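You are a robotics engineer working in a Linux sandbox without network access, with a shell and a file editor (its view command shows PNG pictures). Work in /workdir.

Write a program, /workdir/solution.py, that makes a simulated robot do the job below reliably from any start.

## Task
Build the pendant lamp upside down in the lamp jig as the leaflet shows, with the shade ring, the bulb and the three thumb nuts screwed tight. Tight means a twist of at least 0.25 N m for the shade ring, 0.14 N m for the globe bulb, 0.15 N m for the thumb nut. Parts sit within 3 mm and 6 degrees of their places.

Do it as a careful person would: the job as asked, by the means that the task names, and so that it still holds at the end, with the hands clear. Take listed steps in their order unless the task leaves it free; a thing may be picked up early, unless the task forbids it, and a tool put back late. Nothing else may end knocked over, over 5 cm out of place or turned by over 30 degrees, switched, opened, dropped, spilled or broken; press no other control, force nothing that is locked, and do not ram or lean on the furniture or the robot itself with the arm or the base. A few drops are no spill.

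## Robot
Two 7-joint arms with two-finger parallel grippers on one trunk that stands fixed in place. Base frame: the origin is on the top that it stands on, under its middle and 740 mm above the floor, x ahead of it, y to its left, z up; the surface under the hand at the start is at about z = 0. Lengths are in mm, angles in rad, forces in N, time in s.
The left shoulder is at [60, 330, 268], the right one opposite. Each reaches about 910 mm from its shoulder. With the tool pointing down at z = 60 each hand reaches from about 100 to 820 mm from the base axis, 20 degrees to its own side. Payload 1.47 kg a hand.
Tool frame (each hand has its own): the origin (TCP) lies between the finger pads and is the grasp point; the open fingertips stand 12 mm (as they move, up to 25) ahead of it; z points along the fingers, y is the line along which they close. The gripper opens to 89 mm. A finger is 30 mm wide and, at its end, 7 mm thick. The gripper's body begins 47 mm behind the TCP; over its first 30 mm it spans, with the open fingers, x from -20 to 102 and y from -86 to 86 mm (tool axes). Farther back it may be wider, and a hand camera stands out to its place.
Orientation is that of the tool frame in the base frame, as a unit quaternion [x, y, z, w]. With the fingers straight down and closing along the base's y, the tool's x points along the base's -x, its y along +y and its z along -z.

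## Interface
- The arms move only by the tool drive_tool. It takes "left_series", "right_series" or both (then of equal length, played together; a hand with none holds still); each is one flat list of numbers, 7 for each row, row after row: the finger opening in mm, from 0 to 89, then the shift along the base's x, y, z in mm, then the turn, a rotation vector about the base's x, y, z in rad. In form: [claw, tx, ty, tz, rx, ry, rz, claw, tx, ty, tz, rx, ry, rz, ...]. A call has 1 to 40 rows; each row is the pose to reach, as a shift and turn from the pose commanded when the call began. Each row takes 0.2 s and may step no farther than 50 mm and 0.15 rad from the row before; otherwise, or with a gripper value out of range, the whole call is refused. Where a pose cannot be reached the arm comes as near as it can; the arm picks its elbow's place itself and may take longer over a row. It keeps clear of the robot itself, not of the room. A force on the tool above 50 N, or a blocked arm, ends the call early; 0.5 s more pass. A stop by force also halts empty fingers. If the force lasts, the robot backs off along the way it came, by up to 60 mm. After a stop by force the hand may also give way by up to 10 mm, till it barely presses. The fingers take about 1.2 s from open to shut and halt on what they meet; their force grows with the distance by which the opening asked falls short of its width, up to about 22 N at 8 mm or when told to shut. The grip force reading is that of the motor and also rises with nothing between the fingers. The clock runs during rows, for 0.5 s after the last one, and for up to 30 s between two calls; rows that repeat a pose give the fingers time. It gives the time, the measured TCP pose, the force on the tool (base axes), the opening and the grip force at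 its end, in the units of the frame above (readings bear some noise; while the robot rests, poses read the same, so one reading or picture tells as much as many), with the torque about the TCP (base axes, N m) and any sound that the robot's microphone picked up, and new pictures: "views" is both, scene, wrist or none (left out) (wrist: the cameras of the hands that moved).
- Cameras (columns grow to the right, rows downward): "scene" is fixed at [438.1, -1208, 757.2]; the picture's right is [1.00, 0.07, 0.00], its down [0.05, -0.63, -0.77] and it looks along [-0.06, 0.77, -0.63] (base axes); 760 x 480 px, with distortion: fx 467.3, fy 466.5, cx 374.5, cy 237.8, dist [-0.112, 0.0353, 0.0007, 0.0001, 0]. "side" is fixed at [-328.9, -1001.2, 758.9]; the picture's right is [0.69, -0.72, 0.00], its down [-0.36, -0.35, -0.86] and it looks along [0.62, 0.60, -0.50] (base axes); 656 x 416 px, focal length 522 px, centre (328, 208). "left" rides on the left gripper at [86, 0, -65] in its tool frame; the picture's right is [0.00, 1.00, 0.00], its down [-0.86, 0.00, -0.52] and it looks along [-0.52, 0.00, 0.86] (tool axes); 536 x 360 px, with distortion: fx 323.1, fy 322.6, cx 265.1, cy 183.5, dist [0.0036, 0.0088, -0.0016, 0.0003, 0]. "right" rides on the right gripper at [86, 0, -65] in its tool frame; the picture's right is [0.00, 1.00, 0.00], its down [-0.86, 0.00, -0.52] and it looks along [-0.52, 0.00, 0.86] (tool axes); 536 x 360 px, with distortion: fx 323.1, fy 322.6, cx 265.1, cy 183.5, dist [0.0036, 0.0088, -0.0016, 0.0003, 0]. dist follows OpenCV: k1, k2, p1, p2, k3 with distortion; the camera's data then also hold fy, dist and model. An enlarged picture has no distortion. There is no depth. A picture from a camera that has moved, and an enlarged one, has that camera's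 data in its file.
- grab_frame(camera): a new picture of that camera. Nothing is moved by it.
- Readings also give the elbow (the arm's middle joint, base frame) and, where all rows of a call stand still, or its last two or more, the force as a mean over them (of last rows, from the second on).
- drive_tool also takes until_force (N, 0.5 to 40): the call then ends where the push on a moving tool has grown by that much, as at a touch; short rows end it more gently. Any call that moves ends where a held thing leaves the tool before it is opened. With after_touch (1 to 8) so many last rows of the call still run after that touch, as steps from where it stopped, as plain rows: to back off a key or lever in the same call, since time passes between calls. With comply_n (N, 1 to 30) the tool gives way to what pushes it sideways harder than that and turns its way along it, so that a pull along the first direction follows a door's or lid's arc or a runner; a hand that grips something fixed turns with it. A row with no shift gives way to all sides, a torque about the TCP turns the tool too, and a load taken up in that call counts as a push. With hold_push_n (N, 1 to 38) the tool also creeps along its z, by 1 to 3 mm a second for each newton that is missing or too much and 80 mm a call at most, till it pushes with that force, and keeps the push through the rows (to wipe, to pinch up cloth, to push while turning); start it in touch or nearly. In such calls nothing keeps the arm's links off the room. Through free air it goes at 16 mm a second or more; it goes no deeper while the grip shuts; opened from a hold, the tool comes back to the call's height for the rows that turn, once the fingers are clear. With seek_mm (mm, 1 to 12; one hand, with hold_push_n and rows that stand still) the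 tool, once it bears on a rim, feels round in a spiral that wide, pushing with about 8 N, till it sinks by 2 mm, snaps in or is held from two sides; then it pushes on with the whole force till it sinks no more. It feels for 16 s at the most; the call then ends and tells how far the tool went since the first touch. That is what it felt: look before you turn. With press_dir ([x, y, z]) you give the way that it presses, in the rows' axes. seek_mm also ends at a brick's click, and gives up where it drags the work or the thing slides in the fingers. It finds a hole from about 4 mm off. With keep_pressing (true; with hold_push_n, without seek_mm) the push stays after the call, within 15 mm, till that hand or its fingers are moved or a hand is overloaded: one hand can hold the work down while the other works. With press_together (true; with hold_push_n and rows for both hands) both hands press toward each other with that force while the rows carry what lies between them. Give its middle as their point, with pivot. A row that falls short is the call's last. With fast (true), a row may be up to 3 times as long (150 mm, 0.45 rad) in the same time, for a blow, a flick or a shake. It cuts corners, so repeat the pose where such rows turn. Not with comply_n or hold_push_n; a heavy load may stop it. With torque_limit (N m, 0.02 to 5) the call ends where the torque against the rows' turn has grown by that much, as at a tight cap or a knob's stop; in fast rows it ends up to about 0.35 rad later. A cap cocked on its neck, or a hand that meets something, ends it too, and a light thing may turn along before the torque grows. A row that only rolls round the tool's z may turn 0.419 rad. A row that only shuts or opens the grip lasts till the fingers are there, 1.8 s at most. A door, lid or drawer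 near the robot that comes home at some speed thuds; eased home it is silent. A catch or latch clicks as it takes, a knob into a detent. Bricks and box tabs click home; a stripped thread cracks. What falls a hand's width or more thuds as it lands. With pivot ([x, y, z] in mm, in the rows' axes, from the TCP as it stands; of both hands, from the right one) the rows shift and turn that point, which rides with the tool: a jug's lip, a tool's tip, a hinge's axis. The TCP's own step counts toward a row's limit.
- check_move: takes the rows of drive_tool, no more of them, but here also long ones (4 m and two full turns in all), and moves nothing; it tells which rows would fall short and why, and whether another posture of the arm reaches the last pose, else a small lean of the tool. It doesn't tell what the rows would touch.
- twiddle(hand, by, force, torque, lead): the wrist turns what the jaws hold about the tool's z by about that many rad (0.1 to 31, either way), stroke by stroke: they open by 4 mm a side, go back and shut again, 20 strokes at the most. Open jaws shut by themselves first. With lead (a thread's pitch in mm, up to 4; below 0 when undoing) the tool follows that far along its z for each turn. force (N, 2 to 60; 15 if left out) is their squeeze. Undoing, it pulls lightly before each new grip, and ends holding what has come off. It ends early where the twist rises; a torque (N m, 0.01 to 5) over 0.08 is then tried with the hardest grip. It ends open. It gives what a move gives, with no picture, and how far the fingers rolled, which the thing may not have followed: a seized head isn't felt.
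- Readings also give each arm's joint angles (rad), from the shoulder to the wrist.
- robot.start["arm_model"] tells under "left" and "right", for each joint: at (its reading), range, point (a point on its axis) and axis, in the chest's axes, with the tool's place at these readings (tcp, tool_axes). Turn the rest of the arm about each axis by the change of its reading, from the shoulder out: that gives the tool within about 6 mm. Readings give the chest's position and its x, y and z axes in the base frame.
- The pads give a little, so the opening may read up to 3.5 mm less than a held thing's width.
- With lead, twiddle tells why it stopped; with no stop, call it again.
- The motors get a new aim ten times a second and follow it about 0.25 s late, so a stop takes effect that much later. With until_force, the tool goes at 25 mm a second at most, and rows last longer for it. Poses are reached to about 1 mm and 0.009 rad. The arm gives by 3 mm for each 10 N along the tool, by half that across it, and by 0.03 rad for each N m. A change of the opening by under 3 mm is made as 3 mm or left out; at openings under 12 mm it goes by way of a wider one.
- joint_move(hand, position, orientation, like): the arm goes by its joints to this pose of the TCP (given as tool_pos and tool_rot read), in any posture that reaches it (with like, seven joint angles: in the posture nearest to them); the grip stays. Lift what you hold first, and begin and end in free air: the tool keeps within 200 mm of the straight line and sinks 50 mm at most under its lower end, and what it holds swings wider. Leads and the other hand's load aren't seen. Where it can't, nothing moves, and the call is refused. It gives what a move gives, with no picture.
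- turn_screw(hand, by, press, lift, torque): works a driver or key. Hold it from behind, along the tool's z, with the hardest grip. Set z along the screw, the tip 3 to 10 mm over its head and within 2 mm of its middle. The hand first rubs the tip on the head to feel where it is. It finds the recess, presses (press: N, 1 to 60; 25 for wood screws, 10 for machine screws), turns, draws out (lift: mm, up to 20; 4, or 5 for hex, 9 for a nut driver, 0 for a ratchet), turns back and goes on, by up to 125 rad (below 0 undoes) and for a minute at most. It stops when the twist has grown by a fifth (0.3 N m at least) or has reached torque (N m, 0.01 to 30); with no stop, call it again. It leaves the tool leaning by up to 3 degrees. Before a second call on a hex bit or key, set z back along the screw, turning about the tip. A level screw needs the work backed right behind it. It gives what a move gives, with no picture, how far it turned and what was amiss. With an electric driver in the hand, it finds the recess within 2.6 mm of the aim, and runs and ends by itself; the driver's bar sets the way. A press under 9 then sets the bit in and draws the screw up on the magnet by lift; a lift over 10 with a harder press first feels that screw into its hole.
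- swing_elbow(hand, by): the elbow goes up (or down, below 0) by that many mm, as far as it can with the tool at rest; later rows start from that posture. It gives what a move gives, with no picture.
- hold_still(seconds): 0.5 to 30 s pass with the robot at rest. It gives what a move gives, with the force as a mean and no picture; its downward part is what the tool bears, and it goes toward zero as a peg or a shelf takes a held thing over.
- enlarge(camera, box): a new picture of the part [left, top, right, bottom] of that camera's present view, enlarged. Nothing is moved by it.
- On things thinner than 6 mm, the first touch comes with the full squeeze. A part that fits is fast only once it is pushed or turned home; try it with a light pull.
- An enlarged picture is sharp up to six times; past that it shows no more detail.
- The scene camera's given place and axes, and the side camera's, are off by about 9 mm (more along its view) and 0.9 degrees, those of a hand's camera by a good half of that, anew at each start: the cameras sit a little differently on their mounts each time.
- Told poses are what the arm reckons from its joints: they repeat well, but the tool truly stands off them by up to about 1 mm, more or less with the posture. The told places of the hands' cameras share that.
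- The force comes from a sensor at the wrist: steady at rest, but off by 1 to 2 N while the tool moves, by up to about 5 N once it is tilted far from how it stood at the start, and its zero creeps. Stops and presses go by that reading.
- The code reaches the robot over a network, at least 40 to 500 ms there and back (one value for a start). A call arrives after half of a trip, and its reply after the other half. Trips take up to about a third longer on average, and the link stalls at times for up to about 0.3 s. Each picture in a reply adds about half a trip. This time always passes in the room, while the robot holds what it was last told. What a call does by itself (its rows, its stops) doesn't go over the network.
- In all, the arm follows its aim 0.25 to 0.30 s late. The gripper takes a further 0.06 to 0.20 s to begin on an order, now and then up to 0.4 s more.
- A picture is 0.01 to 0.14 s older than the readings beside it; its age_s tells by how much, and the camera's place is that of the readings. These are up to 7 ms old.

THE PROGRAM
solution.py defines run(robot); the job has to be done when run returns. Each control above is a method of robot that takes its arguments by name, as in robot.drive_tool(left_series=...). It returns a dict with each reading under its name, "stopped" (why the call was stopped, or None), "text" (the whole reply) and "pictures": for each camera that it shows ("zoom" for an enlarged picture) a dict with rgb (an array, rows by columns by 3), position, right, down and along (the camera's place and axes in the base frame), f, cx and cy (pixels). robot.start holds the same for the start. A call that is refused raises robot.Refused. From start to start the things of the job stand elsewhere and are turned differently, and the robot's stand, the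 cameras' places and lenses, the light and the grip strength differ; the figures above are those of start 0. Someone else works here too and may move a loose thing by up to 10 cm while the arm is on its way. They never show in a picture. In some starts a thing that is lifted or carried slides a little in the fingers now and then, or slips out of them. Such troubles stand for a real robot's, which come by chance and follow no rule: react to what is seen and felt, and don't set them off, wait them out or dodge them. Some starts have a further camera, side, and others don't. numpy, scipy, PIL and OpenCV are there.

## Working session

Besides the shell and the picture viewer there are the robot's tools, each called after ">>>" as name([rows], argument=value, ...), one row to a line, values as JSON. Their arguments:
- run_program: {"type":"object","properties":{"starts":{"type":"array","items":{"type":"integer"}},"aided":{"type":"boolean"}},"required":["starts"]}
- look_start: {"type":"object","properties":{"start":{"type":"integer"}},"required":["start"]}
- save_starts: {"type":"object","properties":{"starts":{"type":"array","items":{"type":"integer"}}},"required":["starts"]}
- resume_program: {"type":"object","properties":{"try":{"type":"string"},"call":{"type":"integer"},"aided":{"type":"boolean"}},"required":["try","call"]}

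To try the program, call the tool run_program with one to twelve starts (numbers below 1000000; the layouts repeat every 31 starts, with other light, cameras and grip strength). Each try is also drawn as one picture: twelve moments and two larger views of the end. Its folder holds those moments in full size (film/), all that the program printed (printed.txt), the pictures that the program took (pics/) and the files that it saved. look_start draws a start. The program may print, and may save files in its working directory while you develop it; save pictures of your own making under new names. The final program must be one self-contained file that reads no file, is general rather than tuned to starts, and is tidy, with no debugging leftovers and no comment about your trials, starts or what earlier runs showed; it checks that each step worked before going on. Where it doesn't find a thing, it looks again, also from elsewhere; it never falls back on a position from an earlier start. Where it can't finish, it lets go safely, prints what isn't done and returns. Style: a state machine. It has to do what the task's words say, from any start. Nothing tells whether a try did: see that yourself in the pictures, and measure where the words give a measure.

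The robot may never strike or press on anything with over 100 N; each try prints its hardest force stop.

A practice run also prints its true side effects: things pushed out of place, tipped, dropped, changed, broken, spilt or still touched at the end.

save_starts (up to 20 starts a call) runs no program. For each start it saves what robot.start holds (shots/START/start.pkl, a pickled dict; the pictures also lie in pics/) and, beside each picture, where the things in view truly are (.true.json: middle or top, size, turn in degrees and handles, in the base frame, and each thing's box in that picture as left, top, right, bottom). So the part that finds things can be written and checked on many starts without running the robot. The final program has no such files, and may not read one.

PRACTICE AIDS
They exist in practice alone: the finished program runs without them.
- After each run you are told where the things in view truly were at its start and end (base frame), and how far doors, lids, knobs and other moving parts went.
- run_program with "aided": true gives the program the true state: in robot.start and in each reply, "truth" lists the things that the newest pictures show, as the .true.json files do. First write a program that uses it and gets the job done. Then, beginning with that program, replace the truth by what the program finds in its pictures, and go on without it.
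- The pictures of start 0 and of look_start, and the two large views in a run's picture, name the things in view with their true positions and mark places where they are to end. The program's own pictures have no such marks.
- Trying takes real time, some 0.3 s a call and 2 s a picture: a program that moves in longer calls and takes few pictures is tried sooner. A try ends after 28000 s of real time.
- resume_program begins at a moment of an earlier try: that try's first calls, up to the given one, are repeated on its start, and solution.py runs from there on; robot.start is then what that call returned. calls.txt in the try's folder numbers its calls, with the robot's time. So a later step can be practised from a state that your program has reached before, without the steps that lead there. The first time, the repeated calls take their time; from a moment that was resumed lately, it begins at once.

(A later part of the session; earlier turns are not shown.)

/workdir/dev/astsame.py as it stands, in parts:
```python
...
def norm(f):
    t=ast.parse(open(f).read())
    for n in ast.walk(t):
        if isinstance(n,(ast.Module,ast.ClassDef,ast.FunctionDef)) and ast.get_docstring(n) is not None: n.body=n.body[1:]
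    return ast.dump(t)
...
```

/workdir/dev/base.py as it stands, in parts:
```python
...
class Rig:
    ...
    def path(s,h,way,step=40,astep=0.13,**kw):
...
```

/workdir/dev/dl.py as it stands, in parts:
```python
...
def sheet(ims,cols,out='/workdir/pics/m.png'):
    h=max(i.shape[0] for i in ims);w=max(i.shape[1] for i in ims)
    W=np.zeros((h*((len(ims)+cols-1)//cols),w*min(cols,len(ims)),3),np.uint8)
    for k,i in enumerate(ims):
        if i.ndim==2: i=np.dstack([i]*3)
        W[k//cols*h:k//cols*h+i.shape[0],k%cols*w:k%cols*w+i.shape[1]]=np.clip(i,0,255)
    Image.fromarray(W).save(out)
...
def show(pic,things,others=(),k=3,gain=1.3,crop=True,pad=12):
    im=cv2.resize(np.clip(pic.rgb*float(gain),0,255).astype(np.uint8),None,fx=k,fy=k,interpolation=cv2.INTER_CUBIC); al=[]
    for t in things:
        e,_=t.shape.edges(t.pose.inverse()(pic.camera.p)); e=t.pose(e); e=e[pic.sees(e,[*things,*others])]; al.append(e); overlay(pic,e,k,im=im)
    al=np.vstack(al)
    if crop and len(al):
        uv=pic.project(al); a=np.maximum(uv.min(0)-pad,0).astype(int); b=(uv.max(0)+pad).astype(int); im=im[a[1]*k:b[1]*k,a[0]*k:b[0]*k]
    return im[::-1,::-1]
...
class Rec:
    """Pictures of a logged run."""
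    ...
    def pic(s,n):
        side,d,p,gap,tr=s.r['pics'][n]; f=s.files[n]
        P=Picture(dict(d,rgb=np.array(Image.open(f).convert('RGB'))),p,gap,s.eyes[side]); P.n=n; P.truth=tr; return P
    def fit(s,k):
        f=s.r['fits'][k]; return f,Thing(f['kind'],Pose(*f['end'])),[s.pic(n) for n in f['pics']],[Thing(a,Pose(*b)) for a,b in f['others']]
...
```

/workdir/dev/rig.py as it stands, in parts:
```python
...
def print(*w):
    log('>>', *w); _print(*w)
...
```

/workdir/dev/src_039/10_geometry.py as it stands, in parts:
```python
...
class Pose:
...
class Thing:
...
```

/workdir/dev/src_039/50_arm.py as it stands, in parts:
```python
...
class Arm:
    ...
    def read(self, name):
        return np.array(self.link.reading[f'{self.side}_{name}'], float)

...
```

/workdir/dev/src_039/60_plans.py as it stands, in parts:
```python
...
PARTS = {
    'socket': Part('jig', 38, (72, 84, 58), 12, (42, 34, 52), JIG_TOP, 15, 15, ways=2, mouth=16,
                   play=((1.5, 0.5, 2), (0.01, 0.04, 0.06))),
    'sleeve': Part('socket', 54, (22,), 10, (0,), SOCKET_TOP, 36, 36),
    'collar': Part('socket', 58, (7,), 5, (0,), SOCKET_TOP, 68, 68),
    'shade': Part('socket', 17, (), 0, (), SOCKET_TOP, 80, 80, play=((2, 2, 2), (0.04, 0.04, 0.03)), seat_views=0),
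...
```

```bash
cd /workdir; sed -n 24,75p runs/039_start1030/log.txt | cut -c1-170; grep -n "^>>" -B11 -A3 runs/039_start1033/log.txt | cut -c1-190
```

```text
PLAN t=46.1 real=289 
APPROACH t=46.1 real=304 left socket spot=None
  #38 77.8 drive l p[360.4,60.6,330.1] F[0.1,0.2,0.3] M[-0.02,0.01,0.0] g56.1 
  #39 83.3 joint l p[371.8,-317.8,139.6] F[-0.1,-0.5,0.4] M[0.09,-0.02,0.01] g56.1 
   sight@40 150 [(0.52, 371), (0.53, 76), (0.69, 74)] moved [ 0.1 -1.1  0. ] socket [ 352.8 -376.5    0. ] tilt 0.0  
GRIP t=83.3 real=383 
  #41 84.7 drive l p[370.4,-325.4,132.6] F[-0.2,-0.5,0.4] M[0.09,-0.03,0.02] g56.1 
  #42 87.6 driveF l p[360.0,-355.5,96.3] F[-0.2,-0.4,0.3] M[0.08,-0.02,0.02] g56.1 
  #43 89.4 driveF l p[355.7,-369.6,79.9] F[-0.3,-0.2,0.2] M[0.05,-0.02,0.02] g56.1 
  #44 91.0 drive l p[355.5,-369.6,80.2] F[-0.2,-0.4,0.6] M[0.06,-0.01,0.01] g37.6 
  #45 92.8 drive l p[355.4,-369.5,120.3] F[0.1,-0.5,-1.1] M[0.09,0.01,-0.02] g37.6 
ALIGN t=92.8 real=414 
   fit0@46 (0.07, 256) 0.28 moved [ 3.2 -1.4 20.4] socket [ 360.8 -366.7   62.1] tilt 10.1  
   fit1@46 (0.32, 337) 0.39 moved [-1.2 -6.9 14.1] socket [ 358.2 -378.9   74.8] tilt 4.2  
   fit2@46 (0.39, 225) 0.38 moved [0.2 0.5 0. ] socket [ 358.5 -378.2   74.8] tilt 4.2  
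>> ALIGN: the left hand finds no way
RECOVER t=92.8 real=417 
  #47 95.6 drive l p[355.7,-369.3,140.4] F[-0.2,-0.7,-1.2] M[0.1,-0.02,0.0] g37.6 
SET_ASIDE t=95.6 real=426 
  #48 97.7 joint l p[347.1,-383.5,129.8] F[-0.2,-0.5,-0.9] M[0.14,0.0,0.02] g37.6 
  #49 99.5 joint l p[342.7,-392.0,116.3] F[-0.3,-0.6,-1.0] M[0.17,0.01,0.03] g37.6 
  #50 101.3 joint l p[340.6,-394.3,100.8] F[-0.5,-0.3,-0.8] M[0.18,0.0,0.06] g37.6 
  #51 103.1 joint l p[340.1,-390.8,82.0] F[0.3,-0.7,-1.1] M[0.17,0.03,-0.03] g37.6 
  #52 103.9 drive l p[341.5,-390.6,79.9] F[-0.3,-0.4,-1.2] M[0.15,-0.02,0.05] g37.6 
  #53 106.9 driveF l p[341.1,-391.3,61.9] F[-0.2,-0.2,-0.9] M[0.17,-0.01,0.04] g37.6 
  #54 110.1 driveF l p[341.6,-391.1,44.6] F[-0.3,-0.3,-0.8] M[0.2,-0.02,0.05] g37.6 
  #55 113.1 driveF l p[340.9,-390.5,26.4] F[-0.4,-0.4,-0.8] M[0.19,-0.03,0.07] g37.6 
  #56 114.5 driveF l p[341.1,-390.6,26.3] F[-0.3,-0.7,1.1] M[0.16,-0.07,0.06] g37.6 stopped in row 2 (left hand): TOUCH
  #57 115.8 drive l p[341.1,-390.6,26.3] F[-0.3,-0.3,0.6] M[0.1,-0.02,0.06] g50.2 
  #58 117.4 drive l p[342.5,-326.4,73.7] F[-0.2,-0.5,0.5] M[0.11,-0.01,0.04] g50.2 
   sight@59 100 [(0.17, 367), (0.6, 315), (0.35, 42)] moved [  4.4 -34.8   0.8] socket [ 344.4 -506.2   27.6] tilt 94.3  
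PLAN t=117.4 real=506 
APPROACH t=117.4 real=510 right socket spot=None
  #60 124.5 joint l p[523.7,-93.0,292.7] F[-0.5,-0.6,0.5] M[0.11,-0.05,0.06] g50.2 
  #61 126.4 joint l p[459.1,350.8,370.0] F[-0.1,0.0,0.6] M[0.0,-0.01,0.01] g50.2 
  #62 128.0 drive r p[276.1,-666.7,369.8] F[0.1,0.2,-0.1] M[-0.02,0.01,0.0] g56.1 
  #63 130.5 joint r p[373.6,-481.0,129.6] F[0.3,0.1,0.6] M[0.03,0.01,-0.01] g56.1 
  #64 132.9 joint r p[344.1,-362.3,78.4] F[1.0,3.2,2.5] M[0.02,0.1,-0.12] g56.1 
   sight@65 150 [(0.67, 376), (0.66, 79), (0.67, 78)] moved [-0.1 -0.8 -0.6] socket [ 344.3 -507.    26.7] tilt 93.9  
GRIP t=132.9 real=551 
  #66 134.5 drive r p[344.0,-371.9,72.0] F[0.9,3.0,3.1] M[0.09,0.09,-0.1] g56.1 
  #67 137.7 driveF r p[345.1,-409.6,41.6] F[1.1,3.2,2.5] M[0.01,0.11,-0.11] g56.1 
  #68 139.4 driveF r p[345.1,-426.6,28.0] F[1.0,3.3,2.6] M[0.02,0.11,-0.12] g56.1 
  #69 141.0 drive r p[345.1,-426.6,28.0] F[0.9,3.5,2.6] M[-0.05,0.12,-0.13] g37.6 
  #70 142.8 drive r p[344.7,-426.1,68.4] F[1.1,3.3,0.9] M[0.02,0.11,-0.12] g37.6 
ALIGN t=142.8 real=573 
   fit3@71 (0.64, 259) 0.64 moved [-0.   0.6 -0.2] socket [ 344.8 -505.9   66.7] tilt 93.7  
   fit4@71 (0.64, 260) 0.64 moved [0. 0. 0.] socket [ 344.8 -505.9   66.8] tilt 93.7  
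   fit5@71 (0.64, 260) 0.64 moved [ 0. -0. -0.] socket [ 344.8 -505.9   66.8] tilt 93.7  
  #72 146.9 drive r p[343.8,-426.0,233.6] F[1.0,3.2,0.8] M[0.01,0.1,-0.11] g37.6 
  #73 148.6 joint r p[336.9,-386.8,134.7] F[0.9,1.4,0.5] M[0.08,-0.03,0.01] g37.6 
  #74 150.3 joint r p[349.1,-257.8,93.5] F[0.3,-0.8,-1.4] M[0.11,0.01,-0.09] g37.6 
24-PLAN t=52.0 real=334 
25-APPROACH t=52.0 real=344 right socket spot=[ 375.4 -463.4   27.4]
26-  #38 84.0 joint l p[459.6,350.5,370.6] F[0.0,-0.2,-0.2] M[0.02,0.0,0.0] g88.9 
27-  #39 86.0 drive r p[276.2,-666.7,369.5] F[0.2,0.0,0.1] M[0.0,0.04,0.0] g46.0 
28-  #40 92.1 joint r p[546.8,-183.7,106.2] F[0.2,0.0,-0.1] M[-0.01,0.04,0.0] g46.0 
29-   sight@41 150 [(0.5, 432), (0.39, 171), (0.38, 154)] moved [-2.   0.6  3.8] socket [ 481.2 -181.5   27.5] tilt 94.6  
30-GRIP t=92.1 real=440 
31-  #42 97.3 drive r p[544.9,-186.7,100.2] F[0.1,0.1,0.1] M[-0.02,0.01,0.0] g46.0 
32-  #43 100.6 driveF r p[537.7,-199.7,54.0] F[0.3,0.0,0.0] M[-0.01,0.03,0.0] g46.0 
33-  #44 102.5 driveF r p[535.6,-202.5,41.8] F[0.2,0.5,1.1] M[-0.06,0.06,-0.01] g46.0 stopped in row 6 (right hand): TOUCH
34-  #45 103.6 driveF r p[535.6,-202.4,41.8] F[0.0,0.0,0.8] M[-0.03,0.04,-0.01] g46.0 stopped in row 2 (right hand): TOUCH
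35:>> GRIP: the fingers do not get to the socket
36-RECOVER t=103.6 real=474 
37-  #46 105.1 drive r p[548.0,-181.7,118.3] F[0.2,-0.1,-0.1] M[0.02,0.02,0.0] g46.0 
38-SEARCH t=105.1 real=477 
--
119-   height socket 15.0
120-PLAN t=212.3 real=804 
121-APPROACH t=212.3 real=808 right sleeve spot=None
122-  #107 217.9 drive r p[405.2,-129.5,206.9] F[0.2,0.2,0.1] M[-0.02,0.02,0.0] g72.3 
123-  #108 219.5 joint r p[440.3,40.0,112.5] F[0.0,-0.1,0.3] M[0.02,0.0,0.0] g72.3 
124-   sight@109 150 [(0.53, 381)] moved [-0.4 -0.8  0. ] sleeve [439.8  38.6   0. ] tilt 0.0  
125-GRIP t=219.5 real=825 
126-  #110 220.8 drive r p[439.2,37.5,103.4] F[0.3,0.0,0.0] M[0.01,0.03,0.01] g72.3 
127-  #111 223.9 driveF r p[439.6,37.9,55.5] F[0.1,0.2,0.1] M[-0.03,0.0,0.0] g72.3 
128-  #112 225.2 driveF r p[439.9,38.3,49.7] F[0.2,0.0,0.6] M[0.02,0.03,0.0] g72.3 stopped in row 4 (right hand): TOUCH
129-  #113 226.4 driveF r p[440.1,38.5,49.7] F[0.0,-0.4,0.8] M[0.0,0.03,0.02] g72.3 stopped in row 3 (right hand): TOUCH
130:>> GRIP: the fingers do not get to the sleeve
131-RECOVER t=226.4 real=844 
132-  #114 227.9 drive r p[439.5,38.1,129.4] F[0.2,0.1,-0.1] M[-0.01,0.02,0.0] g72.3 
133-SEARCH t=227.9 real=848 
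--
855-  #620 1681.4 drive r p[517.1,-137.6,207.7] F[0.1,0.0,-0.2] M[0.03,-0.02,0.01] g37.7 
856-  #621 1693.5 twidd r p[516.4,-137.0,207.5] F[-0.1,0.1,-0.1] M[0.03,-0.03,0.02] g31.7 fingers rolled: 0.017 / strokes: 2 / stopped: the twist at the wrist rose to the torque asked for
857-  #622 1695.2 drive r p[516.4,-137.0,207.5] F[-0.3,0.1,-0.1] M[0.02,-0.06,0.02] g34.8 
858-  #623 1696.7 drive r p[516.2,-137.2,288.1] F[0.0,0.1,-0.1] M[0.03,-0.01,0.01] g34.8 
859-CHECK t=1696.7 real=8019 
860-   seat45@624 [(0.62, 410), (0.57, 42)] moved [ 1.8 -0.4  0.1] guard [ 406.7 -129.1  174.9] tilt 0.1  yaw 115.2
861-   fit79@624 (0.6, 142) 0.62 moved [0.5 1.  0.3] nut [ 516.7 -137.3  180.5] tilt 1.1  
862-   height nut 3.0
863-PLAN t=1696.7 real=8020 
864-FINISH t=1696.7 real=8020 
865-  #625 1699.8 joint r p[275.0,-666.9,369.7] F[-0.2,0.0,-0.4] M[0.04,-0.05,0.02] g34.8 
866:>> The lamp is built.
```

```bash
cd /workdir; cat dev/src/70_scout.py; cat dev/src/45_bench.py
```

```text
# ---------------------------------------------------------------------------
# Keeping track of things
# ---------------------------------------------------------------------------

class Scout:
    """Keeps the bench up to date from pictures."""

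    def __init__(self, bench, planner):
        self.bench, self.planner = bench, planner

    @property
    def missing(self):
        present = Counter(thing.kind for thing in self.bench.things)
        return list((Counter([*LOOKS, 'nut', 'nut']) - present).elements())

    def discover(self, pictures, low=(60, -800), high=(740, 850)):
        """Adds to the bench those of the missing things that show between these corners."""
        view = PlanView(pictures, low, high)
        for kind in self.missing:
            allowed, jig = self.bench.open_top(view.points), self.bench.one('jig')
            if jig:
                ahead, aside, _ = np.moveaxis(view.points - jig.pose.p, -1, 0)
                allowed &= (np.abs(aside) < 620) & (ahead < 280)
            thing, _ = find(kind, view, allowed, self.bench.things)
            if thing:
                self.bench.add(thing)

    def sight(self, thing, pictures, reach):
        """Finds a loose thing again within that far of where it was; it keeps its turn about its axis if it can."""
        others, old = self.bench.besides(thing), thing.pose
        found = Thing(thing.kind, old.shifted(-Z * height_over_rest(thing)))
        quality = fit_resting(found, pictures, others, 2.5)
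        if quality < SURE_FIT:
            half = reach + thing.shape.extent + 20
            view = PlanView(pictures, thing.middle - half, thing.middle + half)
            near = np.linalg.norm((view.points - thing.middle)[..., :2], axis=-1) < reach
            rival, rival_quality = find(thing.kind, view, near & self.bench.open_top(view.points), others)
            if rival_quality > quality:
                found, quality = rival, rival_quality
        if quality > FAIR_FIT:
            kept = swing(old.axis, found.pose.axis) @ old.R
            period = np.pi if thing.kind == 'socket' else LOOKS[thing.kind].period
            spin = wrap(Pose(R=kept.T @ found.pose.R).yaw, period) if period else 0
            thing.pose = Pose(found.pose.p, kept @ turn(Z * spin))
        return quality > FAIR_FIT

    def review(self, pictures, place):
        """Finds anew the loose things round the place, and forgets those that ought to show but do not."""
        for thing in self.planner.loose:
            in_view = max(p.sees(thing.pose(thing.shape.hull) + Z, self.bench.besides(thing)).mean() for p in pictures)
            if flat_distance(thing.middle, place) < 260 and in_view > 0.7 and not self.sight(thing, pictures, 40):
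                self.bench.things.remove(thing)

    def refine(self, thing, pictures, frame, shifts, turns, least):
        """Fits the thing's pose, trying a wider doubt as well; False if it shows less well than that."""
        others = self.bench.besides(thing)
        narrow, wide = Freedom(frame, shifts, turns), Freedom(frame, 4 * np.array(shifts), 4 * np.array(turns))
        pose, quality, _ = fit(thing, pictures, narrow, others)
        rough = Thing(thing.kind, fit(thing, pictures, wide, others)[0])
        far_pose, far_quality, _ = fit(rough, pictures, narrow, others)
        if far_quality > quality + 0.05:
            pose, quality = far_pose, far_quality
        if quality > least:
            thing.pose = pose
        return quality > least

    def sight_load(self, arm, picture):
        """Measures how the load sits in the grip."""
        thing, tool = arm.load, picture.tool
        thing.pose = tool * arm.grasp
        axis = thing.pose.axis
        across = unit(np.cross(tool.R[:, 1], axis))
        frame = Pose(tool(Z * (tip_reach(arm.gap) - 8)), np.column_stack([across, np.cross(axis, across), axis]))
        if not self.refine(thing, [picture], frame, *PARTS[thing.kind].play, FAINT_FIT):
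            raise Trouble(f'the {thing.kind} does not show in the grip')
        arm.grasp = tool.inverse() * thing.pose

    def sight_tab(self, arm, picture):
        """Finds which way the tab of the socket in the grip stands."""
        for _ in range(2):
            turn_tab(arm.load, [picture], [])
            arm.grasp = picture.tool.inverse() * arm.load.pose
            self.sight_load(arm, picture)

    def follow_lamp(self, seen, pictures, freedom, others):
        """Fits a piece of the lamp, which is loose in its slot; all the lamp moves with it, if by little."""
        pose, quality, count = fit(seen, pictures, freedom, others)
        motion = pose * seen.pose.inverse()
        little = np.linalg.norm(motion(freedom.pivot) - freedom.pivot) < (10 if seen.shape.large else 4.5)
        if quality > GOOD_FIT and count > 40 and little:
            for thing in self.planner.mounted or [seen]:
                thing.pose = motion * thing.pose

    def sight_seat(self, thing, pictures):
        """Measures just where that stands which the thing goes onto."""
        self.planner.square_up()
        part = PARTS[thing.kind]
        base = self.bench.one(part.onto)
        turns = (0.012, 0.012, 0.025) if base.shape.large else (0, 0, 0.02 * (base.kind == 'jig'))
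        freedom = Freedom(base.pose * upright(part.entry * Z), (1.5, 1.5, 0.5), turns)
        self.follow_lamp(base, pictures, freedom, self.bench.things)
        if thing.kind == 'nut':
            stud = Thing('stud', self.planner.place(thing, 0))
            self.follow_lamp(stud, pictures, Freedom(stud.pose, (0.8, 0.8, 0.4)), [thing])

    def sight_placed(self, thing, pictures):
        """Measures a thing that has been let go on the lamp; False if it does not show there."""
        if thing.kind in ('shade', 'ring', 'bulb'):
            turn_studs(self.bench.one('shade'), pictures[-1])
        height = self.planner.standing(thing).p[2]
        self.sight_seat(thing, pictures)
        thing.pose = self.planner.place(thing, height, self.planner.standing(thing).yaw)
        lean = 0.06 if thing.kind == 'bulb' else 0.015
        shows = self.refine(thing, pictures, thing.pose, (1, 1, 2.5), (lean, lean, 0.02 * thing.shape.large), GOOD_FIT)
        pose = self.planner.standing(thing)
        return shows and np.linalg.norm(pose.p[:2]) < 4.5 and pose.tilt < 8 * lean


# ---------------------------------------------------------------------------
# The bench, as far as it is known
# ---------------------------------------------------------------------------

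def mast_distance(points):
    foot = np.hypot(np.maximum(np.hypot(points[..., 0], points[..., 1]) - 65, 0), np.maximum(points[..., 2] - 140, 0))
    return np.minimum(foot, np.hypot(points[..., 0] + 20, points[..., 1]) - 35)


def column_distance(points, shoulder):
    return np.hypot(np.hypot(points[..., 0] - shoulder[0], points[..., 1] - shoulder[1]),
                    np.maximum(points[..., 2] - shoulder[2], 0)) - np.where(points[..., 2] > 140, 122, 70)


class Bench:
    """The things that have been seen, and bounds within which the room is known to be free."""

    def __init__(self):
        self.things, self.shoulders = [], []
        self.left_bound, self.front_bound = 520.0, 650.0

    def all(self, kind):
        return [thing for thing in self.things if thing.kind == kind]

    def one(self, kind):
        return next(iter(self.all(kind)), None)

    def besides(self, *things):
        return [thing for thing in self.things if thing not in things]

    def add(self, thing):
        self.things.append(thing)
        self.left_bound = max(self.left_bound, thing.middle[1] + 190)
        if thing.kind == 'leaflet':
            self.front_bound = thing.pose.p[0] + 200

    def distance(self, points, ignore=(), most=130.0):
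        """Distance to the nearest thing, up to this much."""
        flat = points.reshape(-1, 3)
        distance, low, high = np.full(len(flat), most), flat.min(0), flat.max(0)
        for thing in self.besides(*ignore):
            middle, reach = thing.middle, thing.shape.extent + most
            if np.linalg.norm(middle - np.clip(middle, low, high)) < reach:
                near = np.flatnonzero((flat - middle) ** 2 @ np.ones(3) < reach ** 2)
                distance[near] = np.minimum(distance[near], thing.distance(flat[near]))
        return distance.reshape(points.shape[:-1])

    def wall_distance(self, points):
        return np.minimum(self.left_bound - points[..., 1], self.front_bound - points[..., 0])

    def open_top(self, points):
        """Which points of the table top are taken neither by the robot nor by the leaflet."""
        free = np.min([mast_distance(points),
                       *(column_distance(points, shoulder) for shoulder in self.shoulders)], 0) > 10
        for leaflet in self.all('leaflet'):
            ahead, aside, _ = np.moveaxis(leaflet.pose.inverse()(points), -1, 0)
            free &= ahead < np.where(np.abs(aside) < 215, 30, 150)
        return free


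@contextmanager
def imagining(poses):
    """Lets things have other poses for a while."""
    real = {thing: thing.pose for thing in poses}
    try:
        for thing, pose in poses.items():
            thing.pose = pose
        yield
    finally:
        for thing, pose in real.items():
            thing.pose = pose
```

```bash
cd /workdir; sed -n 38,62p runs/039_start1033/log.txt | cut -c1-190; sed -n 133,156p runs/039_start1033/log.txt | cut -c1-190; python3 - <<'E'
exec(open('/workdir/dev/dl.py').read())
A=Rec('039_start1030'); B=Rec('039_start1033')
nb=[n for n in B.r['pics'] if n>=109][:1]
ims=[A.pic(40).rgb[::-1,::-1],A.pic(46).rgb[::-1,::-1],B.pic(41).rgb[::-1,::-1],B.pic(109).rgb[::-1,::-1]]
sheet(ims,2)
E
```

```text
SEARCH t=105.1 real=477 
  #47 106.8 drive r p[548.2,-181.8,118.2] F[0.3,0.0,-0.1] M[-0.01,0.04,-0.01] g88.9 
  #48 108.5 joint r p[499.7,-204.1,330.0] F[0.1,0.0,-0.2] M[-0.01,0.01,0.0] g88.9 
  #49 109.5 joint r p[499.8,-204.1,330.3] F[0.2,0.1,0.0] M[-0.02,0.03,0.0] g88.9 
  #51 112.4 joint r p[499.8,-203.9,330.0] F[0.1,-0.1,0.2] M[0.02,0.01,0.0] g88.9 
  #53 115.3 joint r p[500.0,-203.9,329.8] F[0.0,0.3,-0.1] M[-0.05,-0.01,0.01] g88.9 
  #55 118.2 joint r p[500.1,-204.1,329.6] F[0.0,0.0,0.0] M[0.0,0.0,0.01] g88.9 
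   sight@56 40 [(0.53, 1240), (0.52, 440), (0.52, 441)] moved [ 1.  -0.3 -1.8] socket [ 482.  -182.    24.7] tilt 93.6  
   sight@56 40 [(0.63, 756)] moved [1.2 0.1 0. ] sleeve [440.2  39.4   0. ] tilt 0.0  
   sight@56 40 [(0.71, 748)] moved [-0.9  0.4  0. ] collar [ 302.4 -276.5    0. ] tilt 0.0  
   sight@56 40 [(0.61, 494)] moved [-0.6 -0.1 -1.1] bulb [ 398.4 -413.4   10.2] tilt 78.4  
   sight@56 40 [(0.64, 441)] moved [-0.7 -0.3  0. ] nut [ 529.7 -136.    -0. ] tilt 0.0  
   have [('leaflet', 717, -172), ('shade', 480, 238), ('guard', 515, -560), ('block', 484, -313), ('jig', 406, -130), ('bulb', 358, -396), ('sleeve', 441, 39), ('collar', 302, -276), ('ring'
PLAN t=118.2 real=514 
APPROACH t=118.2 real=517 right socket spot=[ 375.4 -463.4   27.4]
  #57 126.4 drive r p[500.1,-204.0,329.6] F[0.0,0.1,-0.1] M[-0.01,0.0,0.01] g55.9 
  #58 132.4 joint r p[555.2,-161.9,103.7] F[0.2,-0.2,0.1] M[0.02,0.02,-0.02] g55.9 
   sight@59 150 [(0.49, 406), (0.46, 154), (0.46, 182)] moved [-1.  -0.2  1.4] socket [ 481.1 -182.2   26.6] tilt 94.3  
GRIP t=132.4 real=553 
  #60 134.3 drive r p[554.0,-167.9,96.8] F[0.4,-0.1,0.0] M[0.0,0.06,-0.03] g55.9 
  #61 137.6 driveF r p[541.6,-190.2,55.4] F[0.2,0.0,0.2] M[0.03,0.02,-0.01] g55.9 
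  #62 139.5 driveF r p[537.3,-200.1,37.2] F[0.3,0.0,0.1] M[0.01,0.05,-0.01] g55.9 
  #63 141.2 drive r p[537.2,-200.0,37.1] F[0.3,-0.9,0.2] M[-0.04,0.03,-0.03] g37.7 
  #64 143.1 drive r p[536.9,-199.8,77.1] F[0.4,0.1,-1.4] M[0.01,0.05,-0.02] g37.7 
SET_ASIDE t=143.1 real=584 
SEARCH t=227.9 real=848 
  #115 229.4 drive r p[439.5,38.1,129.8] F[0.4,0.2,0.2] M[-0.02,0.05,0.0] g88.9 
  #116 231.0 joint r p[440.1,37.9,330.1] F[0.4,-0.1,0.2] M[0.02,0.06,0.0] g88.9 
  #117 234.2 joint r p[440.2,38.0,329.7] F[0.1,0.1,-0.2] M[-0.01,0.01,0.0] g88.9 
  #119 237.3 joint r p[440.1,38.5,330.6] F[0.2,0.0,0.0] M[0.0,0.03,0.0] g88.9 
  #121 240.2 joint r p[440.2,38.2,330.1] F[0.2,0.0,-0.2] M[0.01,0.01,-0.01] g88.9 
  #123 243.0 joint r p[440.0,38.1,330.0] F[0.1,0.0,0.1] M[0.0,0.02,0.0] g88.9 
   sight@124 40 [(0.09, 1159)] moved [0. 0. 0.] sleeve [439.8  38.6   0. ] tilt 0.0  FAILED
   sight@124 40 [(0.68, 1009)] moved [ 1.6 -1.3 -0.8] shade [480.8 236.5  -0.4] tilt 0.0  
   sight@124 40 [(0.65, 790)] moved [-0.8  1.1  0. ] washer [260.9 -97.3  15. ] tilt 0.0  
   sight@124 40 [(0.64, 1112)] moved [-0.6  0.1 -0.8] ring [280.    9.1   0. ] tilt 0.0  
   sight@124 40 [(0.63, 285)] moved [-1.3 -0.1  0. ] nut [ 528.3 -136.    -0. ] tilt 0.0  
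   have [('leaflet', 717, -172), ('shade', 481, 237), ('guard', 515, -560), ('block', 484, -313), ('jig', 405, -130), ('bulb', 358, -396), ('collar', 302, -276), ('ring', 280, 9), ('socket',
PLAN t=243.0 real=893 
APPROACH t=243.0 real=896 right sleeve spot=None
  #125 249.9 drive r p[440.0,38.1,329.9] F[0.3,0.0,0.0] M[0.02,0.03,0.0] g72.0 
  #126 251.5 joint r p[396.6,72.9,112.5] F[0.2,-0.1,0.0] M[0.02,0.03,0.01] g72.0 
   sight@127 150 [(0.56, 380)] moved [ 0.1 -0.2  0. ] sleeve [397.1  72.6   0. ] tilt 0.0  
GRIP t=251.5 real=923 
  #128 252.8 drive r p[397.5,72.4,103.5] F[0.1,0.1,-0.3] M[0.0,0.01,0.0] g72.0 
  #129 255.9 driveF r p[398.0,72.1,55.7] F[0.2,0.2,0.0] M[-0.02,0.03,0.01] g72.0 
  #130 257.8 driveF r p[397.3,72.5,33.3] F[0.1,0.0,0.0] M[0.01,0.02,0.01] g72.0 
  #131 259.5 drive r p[397.2,72.5,33.4] F[0.1,0.2,0.1] M[-0.02,0.01,0.01] g54.1 
  #132 261.4 drive r p[396.5,72.2,73.5] F[0.3,-0.1,-0.9] M[0.04,0.04,0.01] g54.1 
```

View /workdir/pics/m.png

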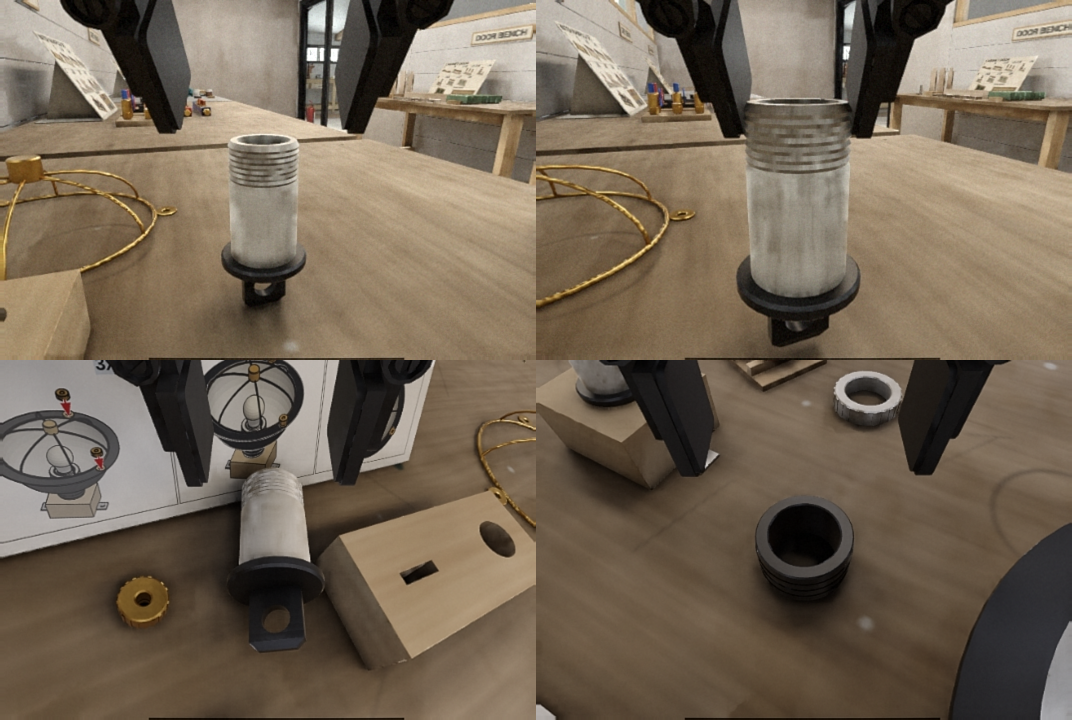

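```bash
cd /workdir; cat dev/src/30_finding.py | sed -n 1,200p; python3 - <<'E'
exec(open('/workdir/dev/dl.py').read())
A=Rec('039_start1030')
f,t,P,o=A.fit(0); print(f.keys())
ims=[show(P[0],[Thing('socket',Pose(*f['start']))],k=2,crop=False),show(P[0],[A.fit(2)[1]],k=2,crop=False)]
sheet([i[100:,300:800] for i in ims],2)
E
```

```text
# ---------------------------------------------------------------------------
# Finding things: patches of colour in a plan view, then a fit of the edges
# ---------------------------------------------------------------------------

FAINT_FIT, GOOD_FIT, FAIR_FIT, SURE_FIT = 0.2, 0.3, 0.36, 0.5


def resting(kind, degrees=0, height=0):
    """The pose of a thing that rests on a level surface, leaning toward x by this much."""
    pose = Pose(R=turn(Y * np.radians(degrees)))
    hull = pose(SHAPES[kind].hull)
    return pose.shifted((height - hull[:, 2].min()) * Z - pose(SHAPES[kind].middle) * (degrees > 0) * (X + Y))


class Looks:
    """Patches are (colour, point on the thing, radius); rests are the poses in which the thing may be met."""

    def __init__(self, patches, rests, period=0.0, first_yaw=0.0):
        self.patches, self.rests, self.period, self.first_yaw = patches, rests, period, first_yaw


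def tube_looks(kind, colour, *more_rests):
    height = SHAPES[kind].hull[:, 2].max()
    return Looks([(colour, (0, 0, height), 60)], [resting(kind), *more_rests])


LYING = {'socket': 95, 'bulb': 79}
NUT_RESTS = ((0, 1), (54, 10), (90, 10), (180, 1))      # degrees of lean, and how many headings to try
LOOKS = {
    'leaflet': Looks([('white', (0, y, 6), 60) for y in (-200, -70, 70, 200)], [Pose()], 1.2, -0.6),
    'shade': Looks([('black', (0, 0, 79.5), 140)] + [('gold', stud + 88 * Z, 12) for stud in STUDS],
                   [Pose()], 2 * np.pi / 3),
    'guard': Looks([('gold', (0, 0, KNOB_TOP), 25)] + [('gold', eye + 3 * Z, 25) for eye in STUDS],
                   [Pose()], 2 * np.pi / 3),
    'block': Looks([('wood', (0, 0, 38), 100)], [Pose()], np.pi),
    'jig': Looks([('wood', (0, 0, JIG_TOP), 80)], [Pose()], np.pi),
    'bulb': Looks([('white', (0, 0, GLOBE), 32), ('white', (0, 0, 25), 22)], [resting('bulb', LYING['bulb'])]),
    'sleeve': tube_looks('sleeve', 'black'),
    'collar': tube_looks('collar', 'gold'),
    'ring': tube_looks('ring', 'white'),
    'socket': Looks([('white', (0, 0, 92), 27), ('white', (0, 0, 58), 27),
                     ('black', (0, 0, 33), 32), ('black', (0, 0, 14), 22)],
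                    [Pose(), *(resting('socket', degrees) for degrees in (LYING['socket'], 60, 47))]),
    'washer': tube_looks('washer', 'red', resting('washer', 0, REST_TOP)),
    'rest': Looks([('wood', (0, 0, 3), 70), ('wood', (0, 0, REST_TOP), 70)], [Pose()], np.pi),
    'nut': tube_looks('nut', 'gold'),
}


class PlanView:
    """Several pictures laid over each other on level planes."""
    CELL = 2.0

    def __init__(self, pictures, low, high):
        self.pictures, self.low, self.layers = pictures, np.array([*low[:2], 0.0]), {}
        xs, ys = (np.arange(low[k], high[k], self.CELL) for k in (0, 1))
        self.points = np.stack(np.broadcast_arrays(xs[None], ys[:, None], 0.0), -1)
        self.weights = [(np.linalg.norm(self.points - p.camera.p, axis=-1) / 400).astype(np.float32) ** -4
                        * ((self.points - p.camera.p) @ p.camera.axis > 30) for p in pictures]

    def layer(self, colour, level):
        if (colour, level) not in self.layers:
            total, weight = 0, 0.002
            for picture, trust in zip(self.pictures, self.weights):
                plane = np.column_stack([X * self.CELL, Y * self.CELL, self.low + level * Z - picture.camera.p])
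                both = np.dstack([picture.colours[colour] * picture.unhidden, picture.unhidden]).astype(np.float32)
                both = cv2.warpPerspective(both, picture.matrix @ picture.camera.R.T @ plane, trust.shape[::-1],
                                           flags=cv2.INTER_LINEAR | cv2.WARP_INVERSE_MAP)
                total, weight = total + both[..., 0] * trust, weight + both[..., 1] * trust
            self.layers[colour, level] = np.float32((total + 0.001 * (colour == 'wood')) / weight)
        return self.layers[colour, level]

    def match(self, thing, patches):
        """For each place: by how much the colours inside the thing's outline exceed those just outside it."""
        reach = max(np.linalg.norm(thing.pose(point)[:2]) + radius for _, point, radius in patches)
        steps = np.arange(-int(reach / self.CELL), int(reach / self.CELL) + 1) * self.CELL
        grid, kernels = np.stack(np.broadcast_arrays(steps[None], steps[:, None], 0.0), -1), {}
        for colour, point, radius in patches:
            centre = thing.pose(point)
            near = np.linalg.norm(grid - centre * (X + Y), axis=-1) < radius
            distance = np.min([thing.distance(grid[near] + (centre[2] + up) * Z, True) for up in (-1, 8, 16, 22)], 0)
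            inside, outside = (distance < 0.3) & (distance > -14), (distance > 2) & (distance < 9)
            kernel = kernels.setdefault((colour, round(centre[2])), np.zeros(near.shape, np.float32))
            kernel[near] += (inside / max(inside.sum(), 1) - outside / max(outside.sum(), 1)) / len(patches)
        return sum(cv2.filter2D(self.layer(*key), -1, kernel) for key, kernel in kernels.items())

    def candidates(self, kind, rest, allowed):
        """(score, pose) of the best matches for the thing resting in this way."""
        looks = LOOKS[kind]
        period = 2 * np.pi if rest.tilt > 0.1 else looks.period
        reach = np.linalg.norm(rest(SHAPES[kind].hull)[:, :2], axis=1).max()
        yaws = looks.first_yaw + around(int(1 + period * reach / 8)) * period / (2 * np.pi)
        scores = np.array([self.match(Thing(kind, upright((0, 0, 0), yaw) * rest), looks.patches) for yaw in yaws])
        best = scores.max(0) * allowed
        peaks = np.argwhere((best == ndimage.maximum_filter(best, 9)) & (best > 0.12))
        found = [(best[i, j], upright(self.points[i, j], yaws[scores[:, i, j].argmax()]) * rest) for i, j in peaks]
        return sorted(found, key=lambda pair: -pair[0])


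def height_over_rest(thing):
    """By how much the thing's lowest point is above the table or, if that is nearer, the washer's rest."""
    return wrap(thing.pose(thing.shape.hull)[:, 2].min(), REST_TOP)


def resting_freedom(thing, shift=4.0):
    """How a thing on the table may stand otherwise than was thought."""
    if thing.pose.tilt < 0.3 or thing.kind == 'shade':
        return Freedom(thing.pose, (shift, shift, 0.5), (0, 0, 6 / thing.shape.extent * bool(LOOKS[thing.kind].period)))
    frame = upright(thing.middle, np.arctan2(thing.pose.axis[1], thing.pose.axis[0]))
    if thing.kind == 'nut':
        return Freedom(frame, (shift, shift, 0.3), (0, 0, 0.25))
    return Freedom(frame, (shift, shift, 1.0), (0, 0.07 if thing.pose.tilt < 1.25 else 0.01, 0.1))


def best_views(thing, pictures, others, count=3):
    hull = thing.pose(thing.shape.hull[::max(1, len(thing.shape.hull) // 24)])
    hull[:, 2] = np.maximum(hull[:, 2], 2)
    worth = [p.sees(hull, others).mean() / np.linalg.norm(p.camera.p - thing.middle) for p in pictures]
    return [pictures[k] for k in np.argsort(worth)[::-1][:count] if worth[k] > 0]


def turn_tab(socket, pictures, others):
    """Turns the socket about its axis to where the edges of its tab show best."""
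    body, tab = (Shape(solid) for solid in socket.shape.solids)
    others = [Thing('body', socket.pose, body), *others]
    tabs = [Thing('tab', socket.pose * upright((0, 0, 0), yaw), tab) for yaw in around(10) / 2]
    fits = [fit(tab, pictures, Freedom(tab.pose, (0.4, 0.4, 0.4), (0, 0, 0.14)), others) for tab in tabs]
    socket.pose = Pose(socket.pose.p, max(fits, key=lambda found: (found[1] - 0.2) * found[2])[0].R)


def turn_studs(shade, picture):
    """Turns the shade about its axis to where its studs cover the most gold, if any shows."""
    poses = [shade.pose * upright((0, 0, 0), yaw) for yaw in np.linspace(-np.pi / 3, np.pi / 3, 150, endpoint=False)]
    uv = picture.project([pose(np.vstack([STUDS + z * Z for z in (84, 88, 92)])) for pose in poses])
    gold = (sample(picture.colours['gold'], uv) * picture.contains(uv)).sum(1)
    gold = ndimage.gaussian_filter1d(gold, 1, mode='wrap')
    if gold.max() > 1.5:
        shade.pose = poses[gold.argmax()]


def fit_fallen(nut, pictures, others):
    """Tries every way in which a nut that has fallen may rest there; standing upright has the benefit of the doubt."""
    poses = [nut.pose] + [upright(nut.middle * (X + Y), yaw) * resting('nut', degrees, -np.sin(np.radians(degrees)))
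                          for degrees, headings in NUT_RESTS for yaw in around(headings)]
    guesses = [Thing('nut', pose) for pose in poses]
    fits = [fit(guess, pictures, resting_freedom(guess, 3.0), others) for guess in guesses]
    fits = [(pose, quality - 0.07 * (pose.tilt > 0.3), count) for pose, quality, count in fits]
    return max(fits, key=lambda found: found[1] * min(1.0, found[2] / 100))


def fit_resting(thing, pictures, others, shift=4.0):
    """Fits a thing on the table to the pictures that show it best; gives how well its edges show there."""
    pictures = best_views(thing, pictures, others)
    if not pictures:
        return 0.0
    thing.pose, quality, count = fit(thing, pictures, resting_freedom(thing, shift), others)
    if thing.kind == 'socket' and quality > GOOD_FIT - 0.03:
        turn_tab(thing, pictures, others)
        thing.pose, quality, count = fit(thing, pictures, resting_freedom(thing, 1.5), others)
    if thing.kind == 'nut' and FAINT_FIT < quality < SURE_FIT + 0.08:
        thing.pose, quality, count = fit_fallen(thing, pictures, others)
    if thing.pose.tilt < 0.3:
        thing.pose = thing.pose.shifted(-Z * min(height_over_rest(thing), 0))
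    return quality * min(1.0, count / 100)


def stands_apart(thing, others):
    core = np.array([thing.middle, thing.middle * (X + Y) + 2 * Z])
    return all(other.distance(core).min() > 7 for other in others if {thing.kind, other.kind} != {'washer', 'rest'})


def find(kind, view, allowed, others):
    """The thing of this kind that shows best in the view, apart from the others, and how well it does.
    More is asked of the lamp's parts, since the leaflet bears pictures of them."""
    least_score, best_worth = (0.2, 0.7) if kind in PARTS else (0, 0.6)
    best = None, 0.0
    for rest in LOOKS[kind].rests:
        matches = ((score, Thing(kind, pose)) for score, pose in view.candidates(kind, rest, allowed))
        for score, thing in islice((match for match in matches if stands_apart(match[1], others)), 8):
            if score < max(least_score, best_worth - 0.6):
                break
            quality = fit_resting(thing, view.pictures, others)
            if quality > GOOD_FIT and score + quality > best_worth and stands_apart(thing, others):
                best, best_worth = (thing, quality), score + quality
    return best
dict_keys(['state', 'kind', 'start', 'end', 'pics', 'frame', 'shifts', 'turns', 'others', 'q'])
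```

View /workdir/pics/m.png

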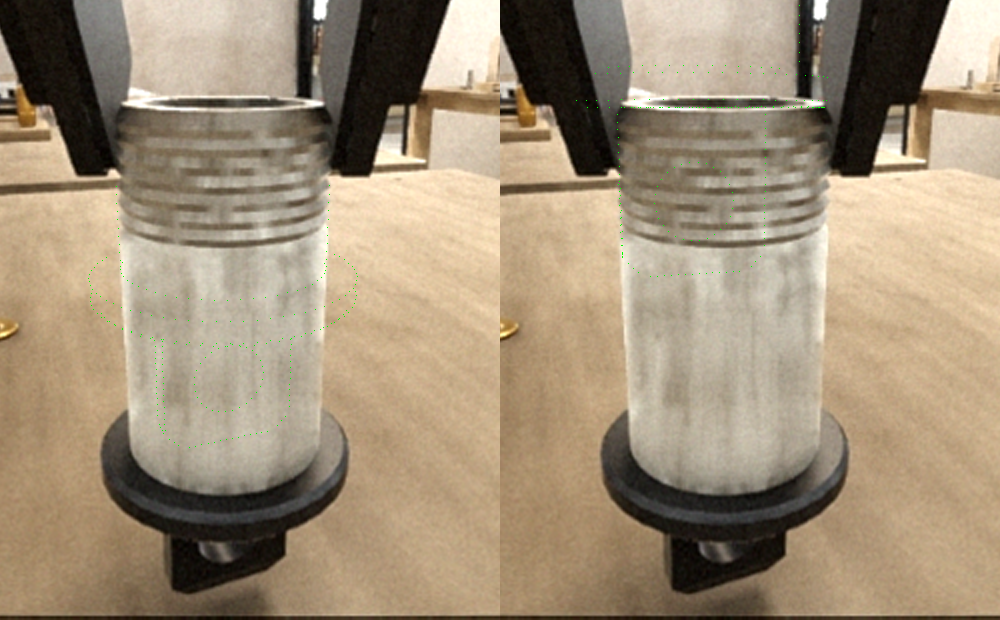

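```bash
cd /workdir; cat dev/src/20_picture.py | sed -n 75,155p; python3 - <<'E'
exec(open('/workdir/dev/dl.py').read())
from collections import defaultdict
Q=defaultdict(list)
for d in sorted(glob.glob('/workdir/runs/03[79]_*')):
    r=pickle.load(open(d+'/rec.pkl','rb'))
    for k,f in enumerate(r['fits']):
        if f['state'] in('ALIGN','INSERT') and f['kind'] in PARTS:
            mv=np.linalg.norm(np.array(f['end'][0])-f['start'][0]); q=f['q'][0] if np.ndim(f['q']) else f['q']
            Q[f['kind']].append((q,mv,os.path.basename(d),k))
for kind,v in Q.items():
    q=np.array([x[0] for x in v]); print(kind,len(v),np.percentile(q,[0,2,10,50,90]).round(2),'| low:',[(round(a,2),round(b,1),c[-4:],k) for a,b,c,k in sorted(v)[:4]],'| moved:',[(round(a,2),round(b,1),c[-4:],k) for a,b,c,k in sorted(v,key=lambda x:-x[1])[:5]])
E
```

```text
            t = np.maximum(along - half, 0.8)
            end = np.minimum(along + half, np.linalg.norm(self.camera.p - points, axis=1))
            slack = 1.0 if thing is self.fingers else -0.3
            for _ in range(60):
                live = np.flatnonzero(seen & (t < end))
                if not len(live):
                    break
                free = thing.distance(points[live] + t[live, None] * rays[live], True) - slack
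                seen[live[free < 0]] = False
                t[live] += np.maximum(free, 1.0)
        return seen


def sample(image, uv):
    uv = np.asarray(uv, np.float32)
    return cv2.remap(image, uv[..., 0], uv[..., 1], cv2.INTER_LINEAR, borderMode=cv2.BORDER_REPLICATE)


class Freedom:
    """The ways in which a pose is in doubt: spreads of shifts (mm) and turns (rad) in the axes of a frame."""

    def __init__(self, frame, shifts, turns=(0, 0, 0)):
        spreads = np.array([*shifts, *turns], float)
        self.pivot = frame.p
        self.twists = (np.kron(np.eye(2), frame.R.T) * spreads[:, None])[spreads > 0]

    def moved(self, pose, amounts):
        twist = amounts @ self.twists
        return pose.turned(turn(twist[3:]), self.pivot).shifted(twist[:3])


STEP = 0.5


def edge_evidence(picture, thing, poses, others, reach):
    """For each visible edge point of the thing at poses[0]: how much the picture looks like an edge at offsets
    across it, and by how many pixels each of the further poses moves it."""
    local, tangents = thing.shape.edges(poses[0].inverse()(picture.camera.p))
    seen = picture.sees(poses[0](local), [Thing(thing.kind, poses[0], thing.shape), *others])
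    offsets = np.arange(-reach - 1, reach + 1.1, STEP)
    if not seen.any():
        return np.zeros((0, len(offsets) - 4)), np.zeros((0, len(poses) - 1))
    local, tangents = local[seen], tangents[seen]
    uv = picture.project(poses[0](local))
    along = unit(picture.project(poses[0](local + 0.1 * tangents)) - uv)
    across = along[:, ::-1] * (1, -1)
    lines = uv[:, None] + offsets[:, None] * across[:, None]
    tones = sum(sample(picture.tones, lines + k * along[:, None]) for k in (-1.2, 0, 1.2)) / 3
    slope = np.linalg.norm(tones[:, 3:-1] - tones[:, 1:-3], axis=-1)
    evidence = slope / (ndimage.maximum_filter1d(slope, 9, axis=1) + 0.06)
    moves = [((picture.project(pose(local)) - uv) * across).sum(1) for pose in poses[1:]]
    return evidence ** 2, np.column_stack(moves)


def fit(thing, pictures, freedom, others=()):
    """The pose within the freedom at which the thing's edges show best, how well they do, and how many were seen."""
    count = len(freedom.twists)
    amounts, spread = np.zeros(count), np.eye(count)
    random = np.random.default_rng(0)
    others = [other for other in others if other is not thing]
    for reach in (40, 8, 4):
        poses = [freedom.moved(thing.pose, amounts + 0.02 * way) for way in np.vstack([np.zeros(count), np.eye(count)])]
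        evidence, moves = map(np.vstack, zip(*(edge_evidence(p, thing, poses, others, reach) for p in pictures)))
        if len(evidence) < 12:
            return thing.pose, 0.0, len(evidence)
        moves, rows, centre = moves / 0.02, np.arange(len(evidence)), amounts
        mean_square = moves.T @ moves / len(moves)
        for width in {40: (16, 9, 5, 3), 8: (2.5, 1.4, 0.8), 4: (0.6, 0.3, 0.15)}[reach]:
            spread = np.linalg.cholesky(np.linalg.inv(mean_square / width ** 2 + np.eye(count) * max(0.5, 2 / width)))
            widest = np.sqrt(np.diag(spread.T @ mean_square @ spread)).max()
            smooth = ndimage.gaussian_filter1d(evidence, max(0.3, 0.1 * widest * min(count, 4) ** 0.5) / STEP, axis=1)
            smooth /= np.sqrt(np.maximum(smooth.max(1, keepdims=True), 0.3))
            tries = amounts + np.vstack([np.zeros(count), random.standard_normal((250 * count, count)) @ spread.T])
            index = np.clip(((tries - centre) @ moves.T + reach) / STEP, 0, evidence.shape[1] - 1.001)
            low = index.astype(int)
            scores = (smooth[rows, low] * (1 + low - index) + smooth[rows, low + 1] * (index - low)).mean(1)
            scores -= 0.5 * (tries ** 2).sum(1) / (1.5 * len(rows) + 60)
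            amounts = tries[np.argsort(-scores)[:1 if width > 1 else 6]].mean(0)
    index = np.round(((amounts - centre) @ moves.T + reach) / STEP).astype(int).clip(0, evidence.shape[1] - 1)
    quality = float(ndimage.maximum_filter1d(evidence, 3, axis=1)[rows, index].mean())
    return freedom.moved(thing.pose, amounts), quality, len(rows)
```

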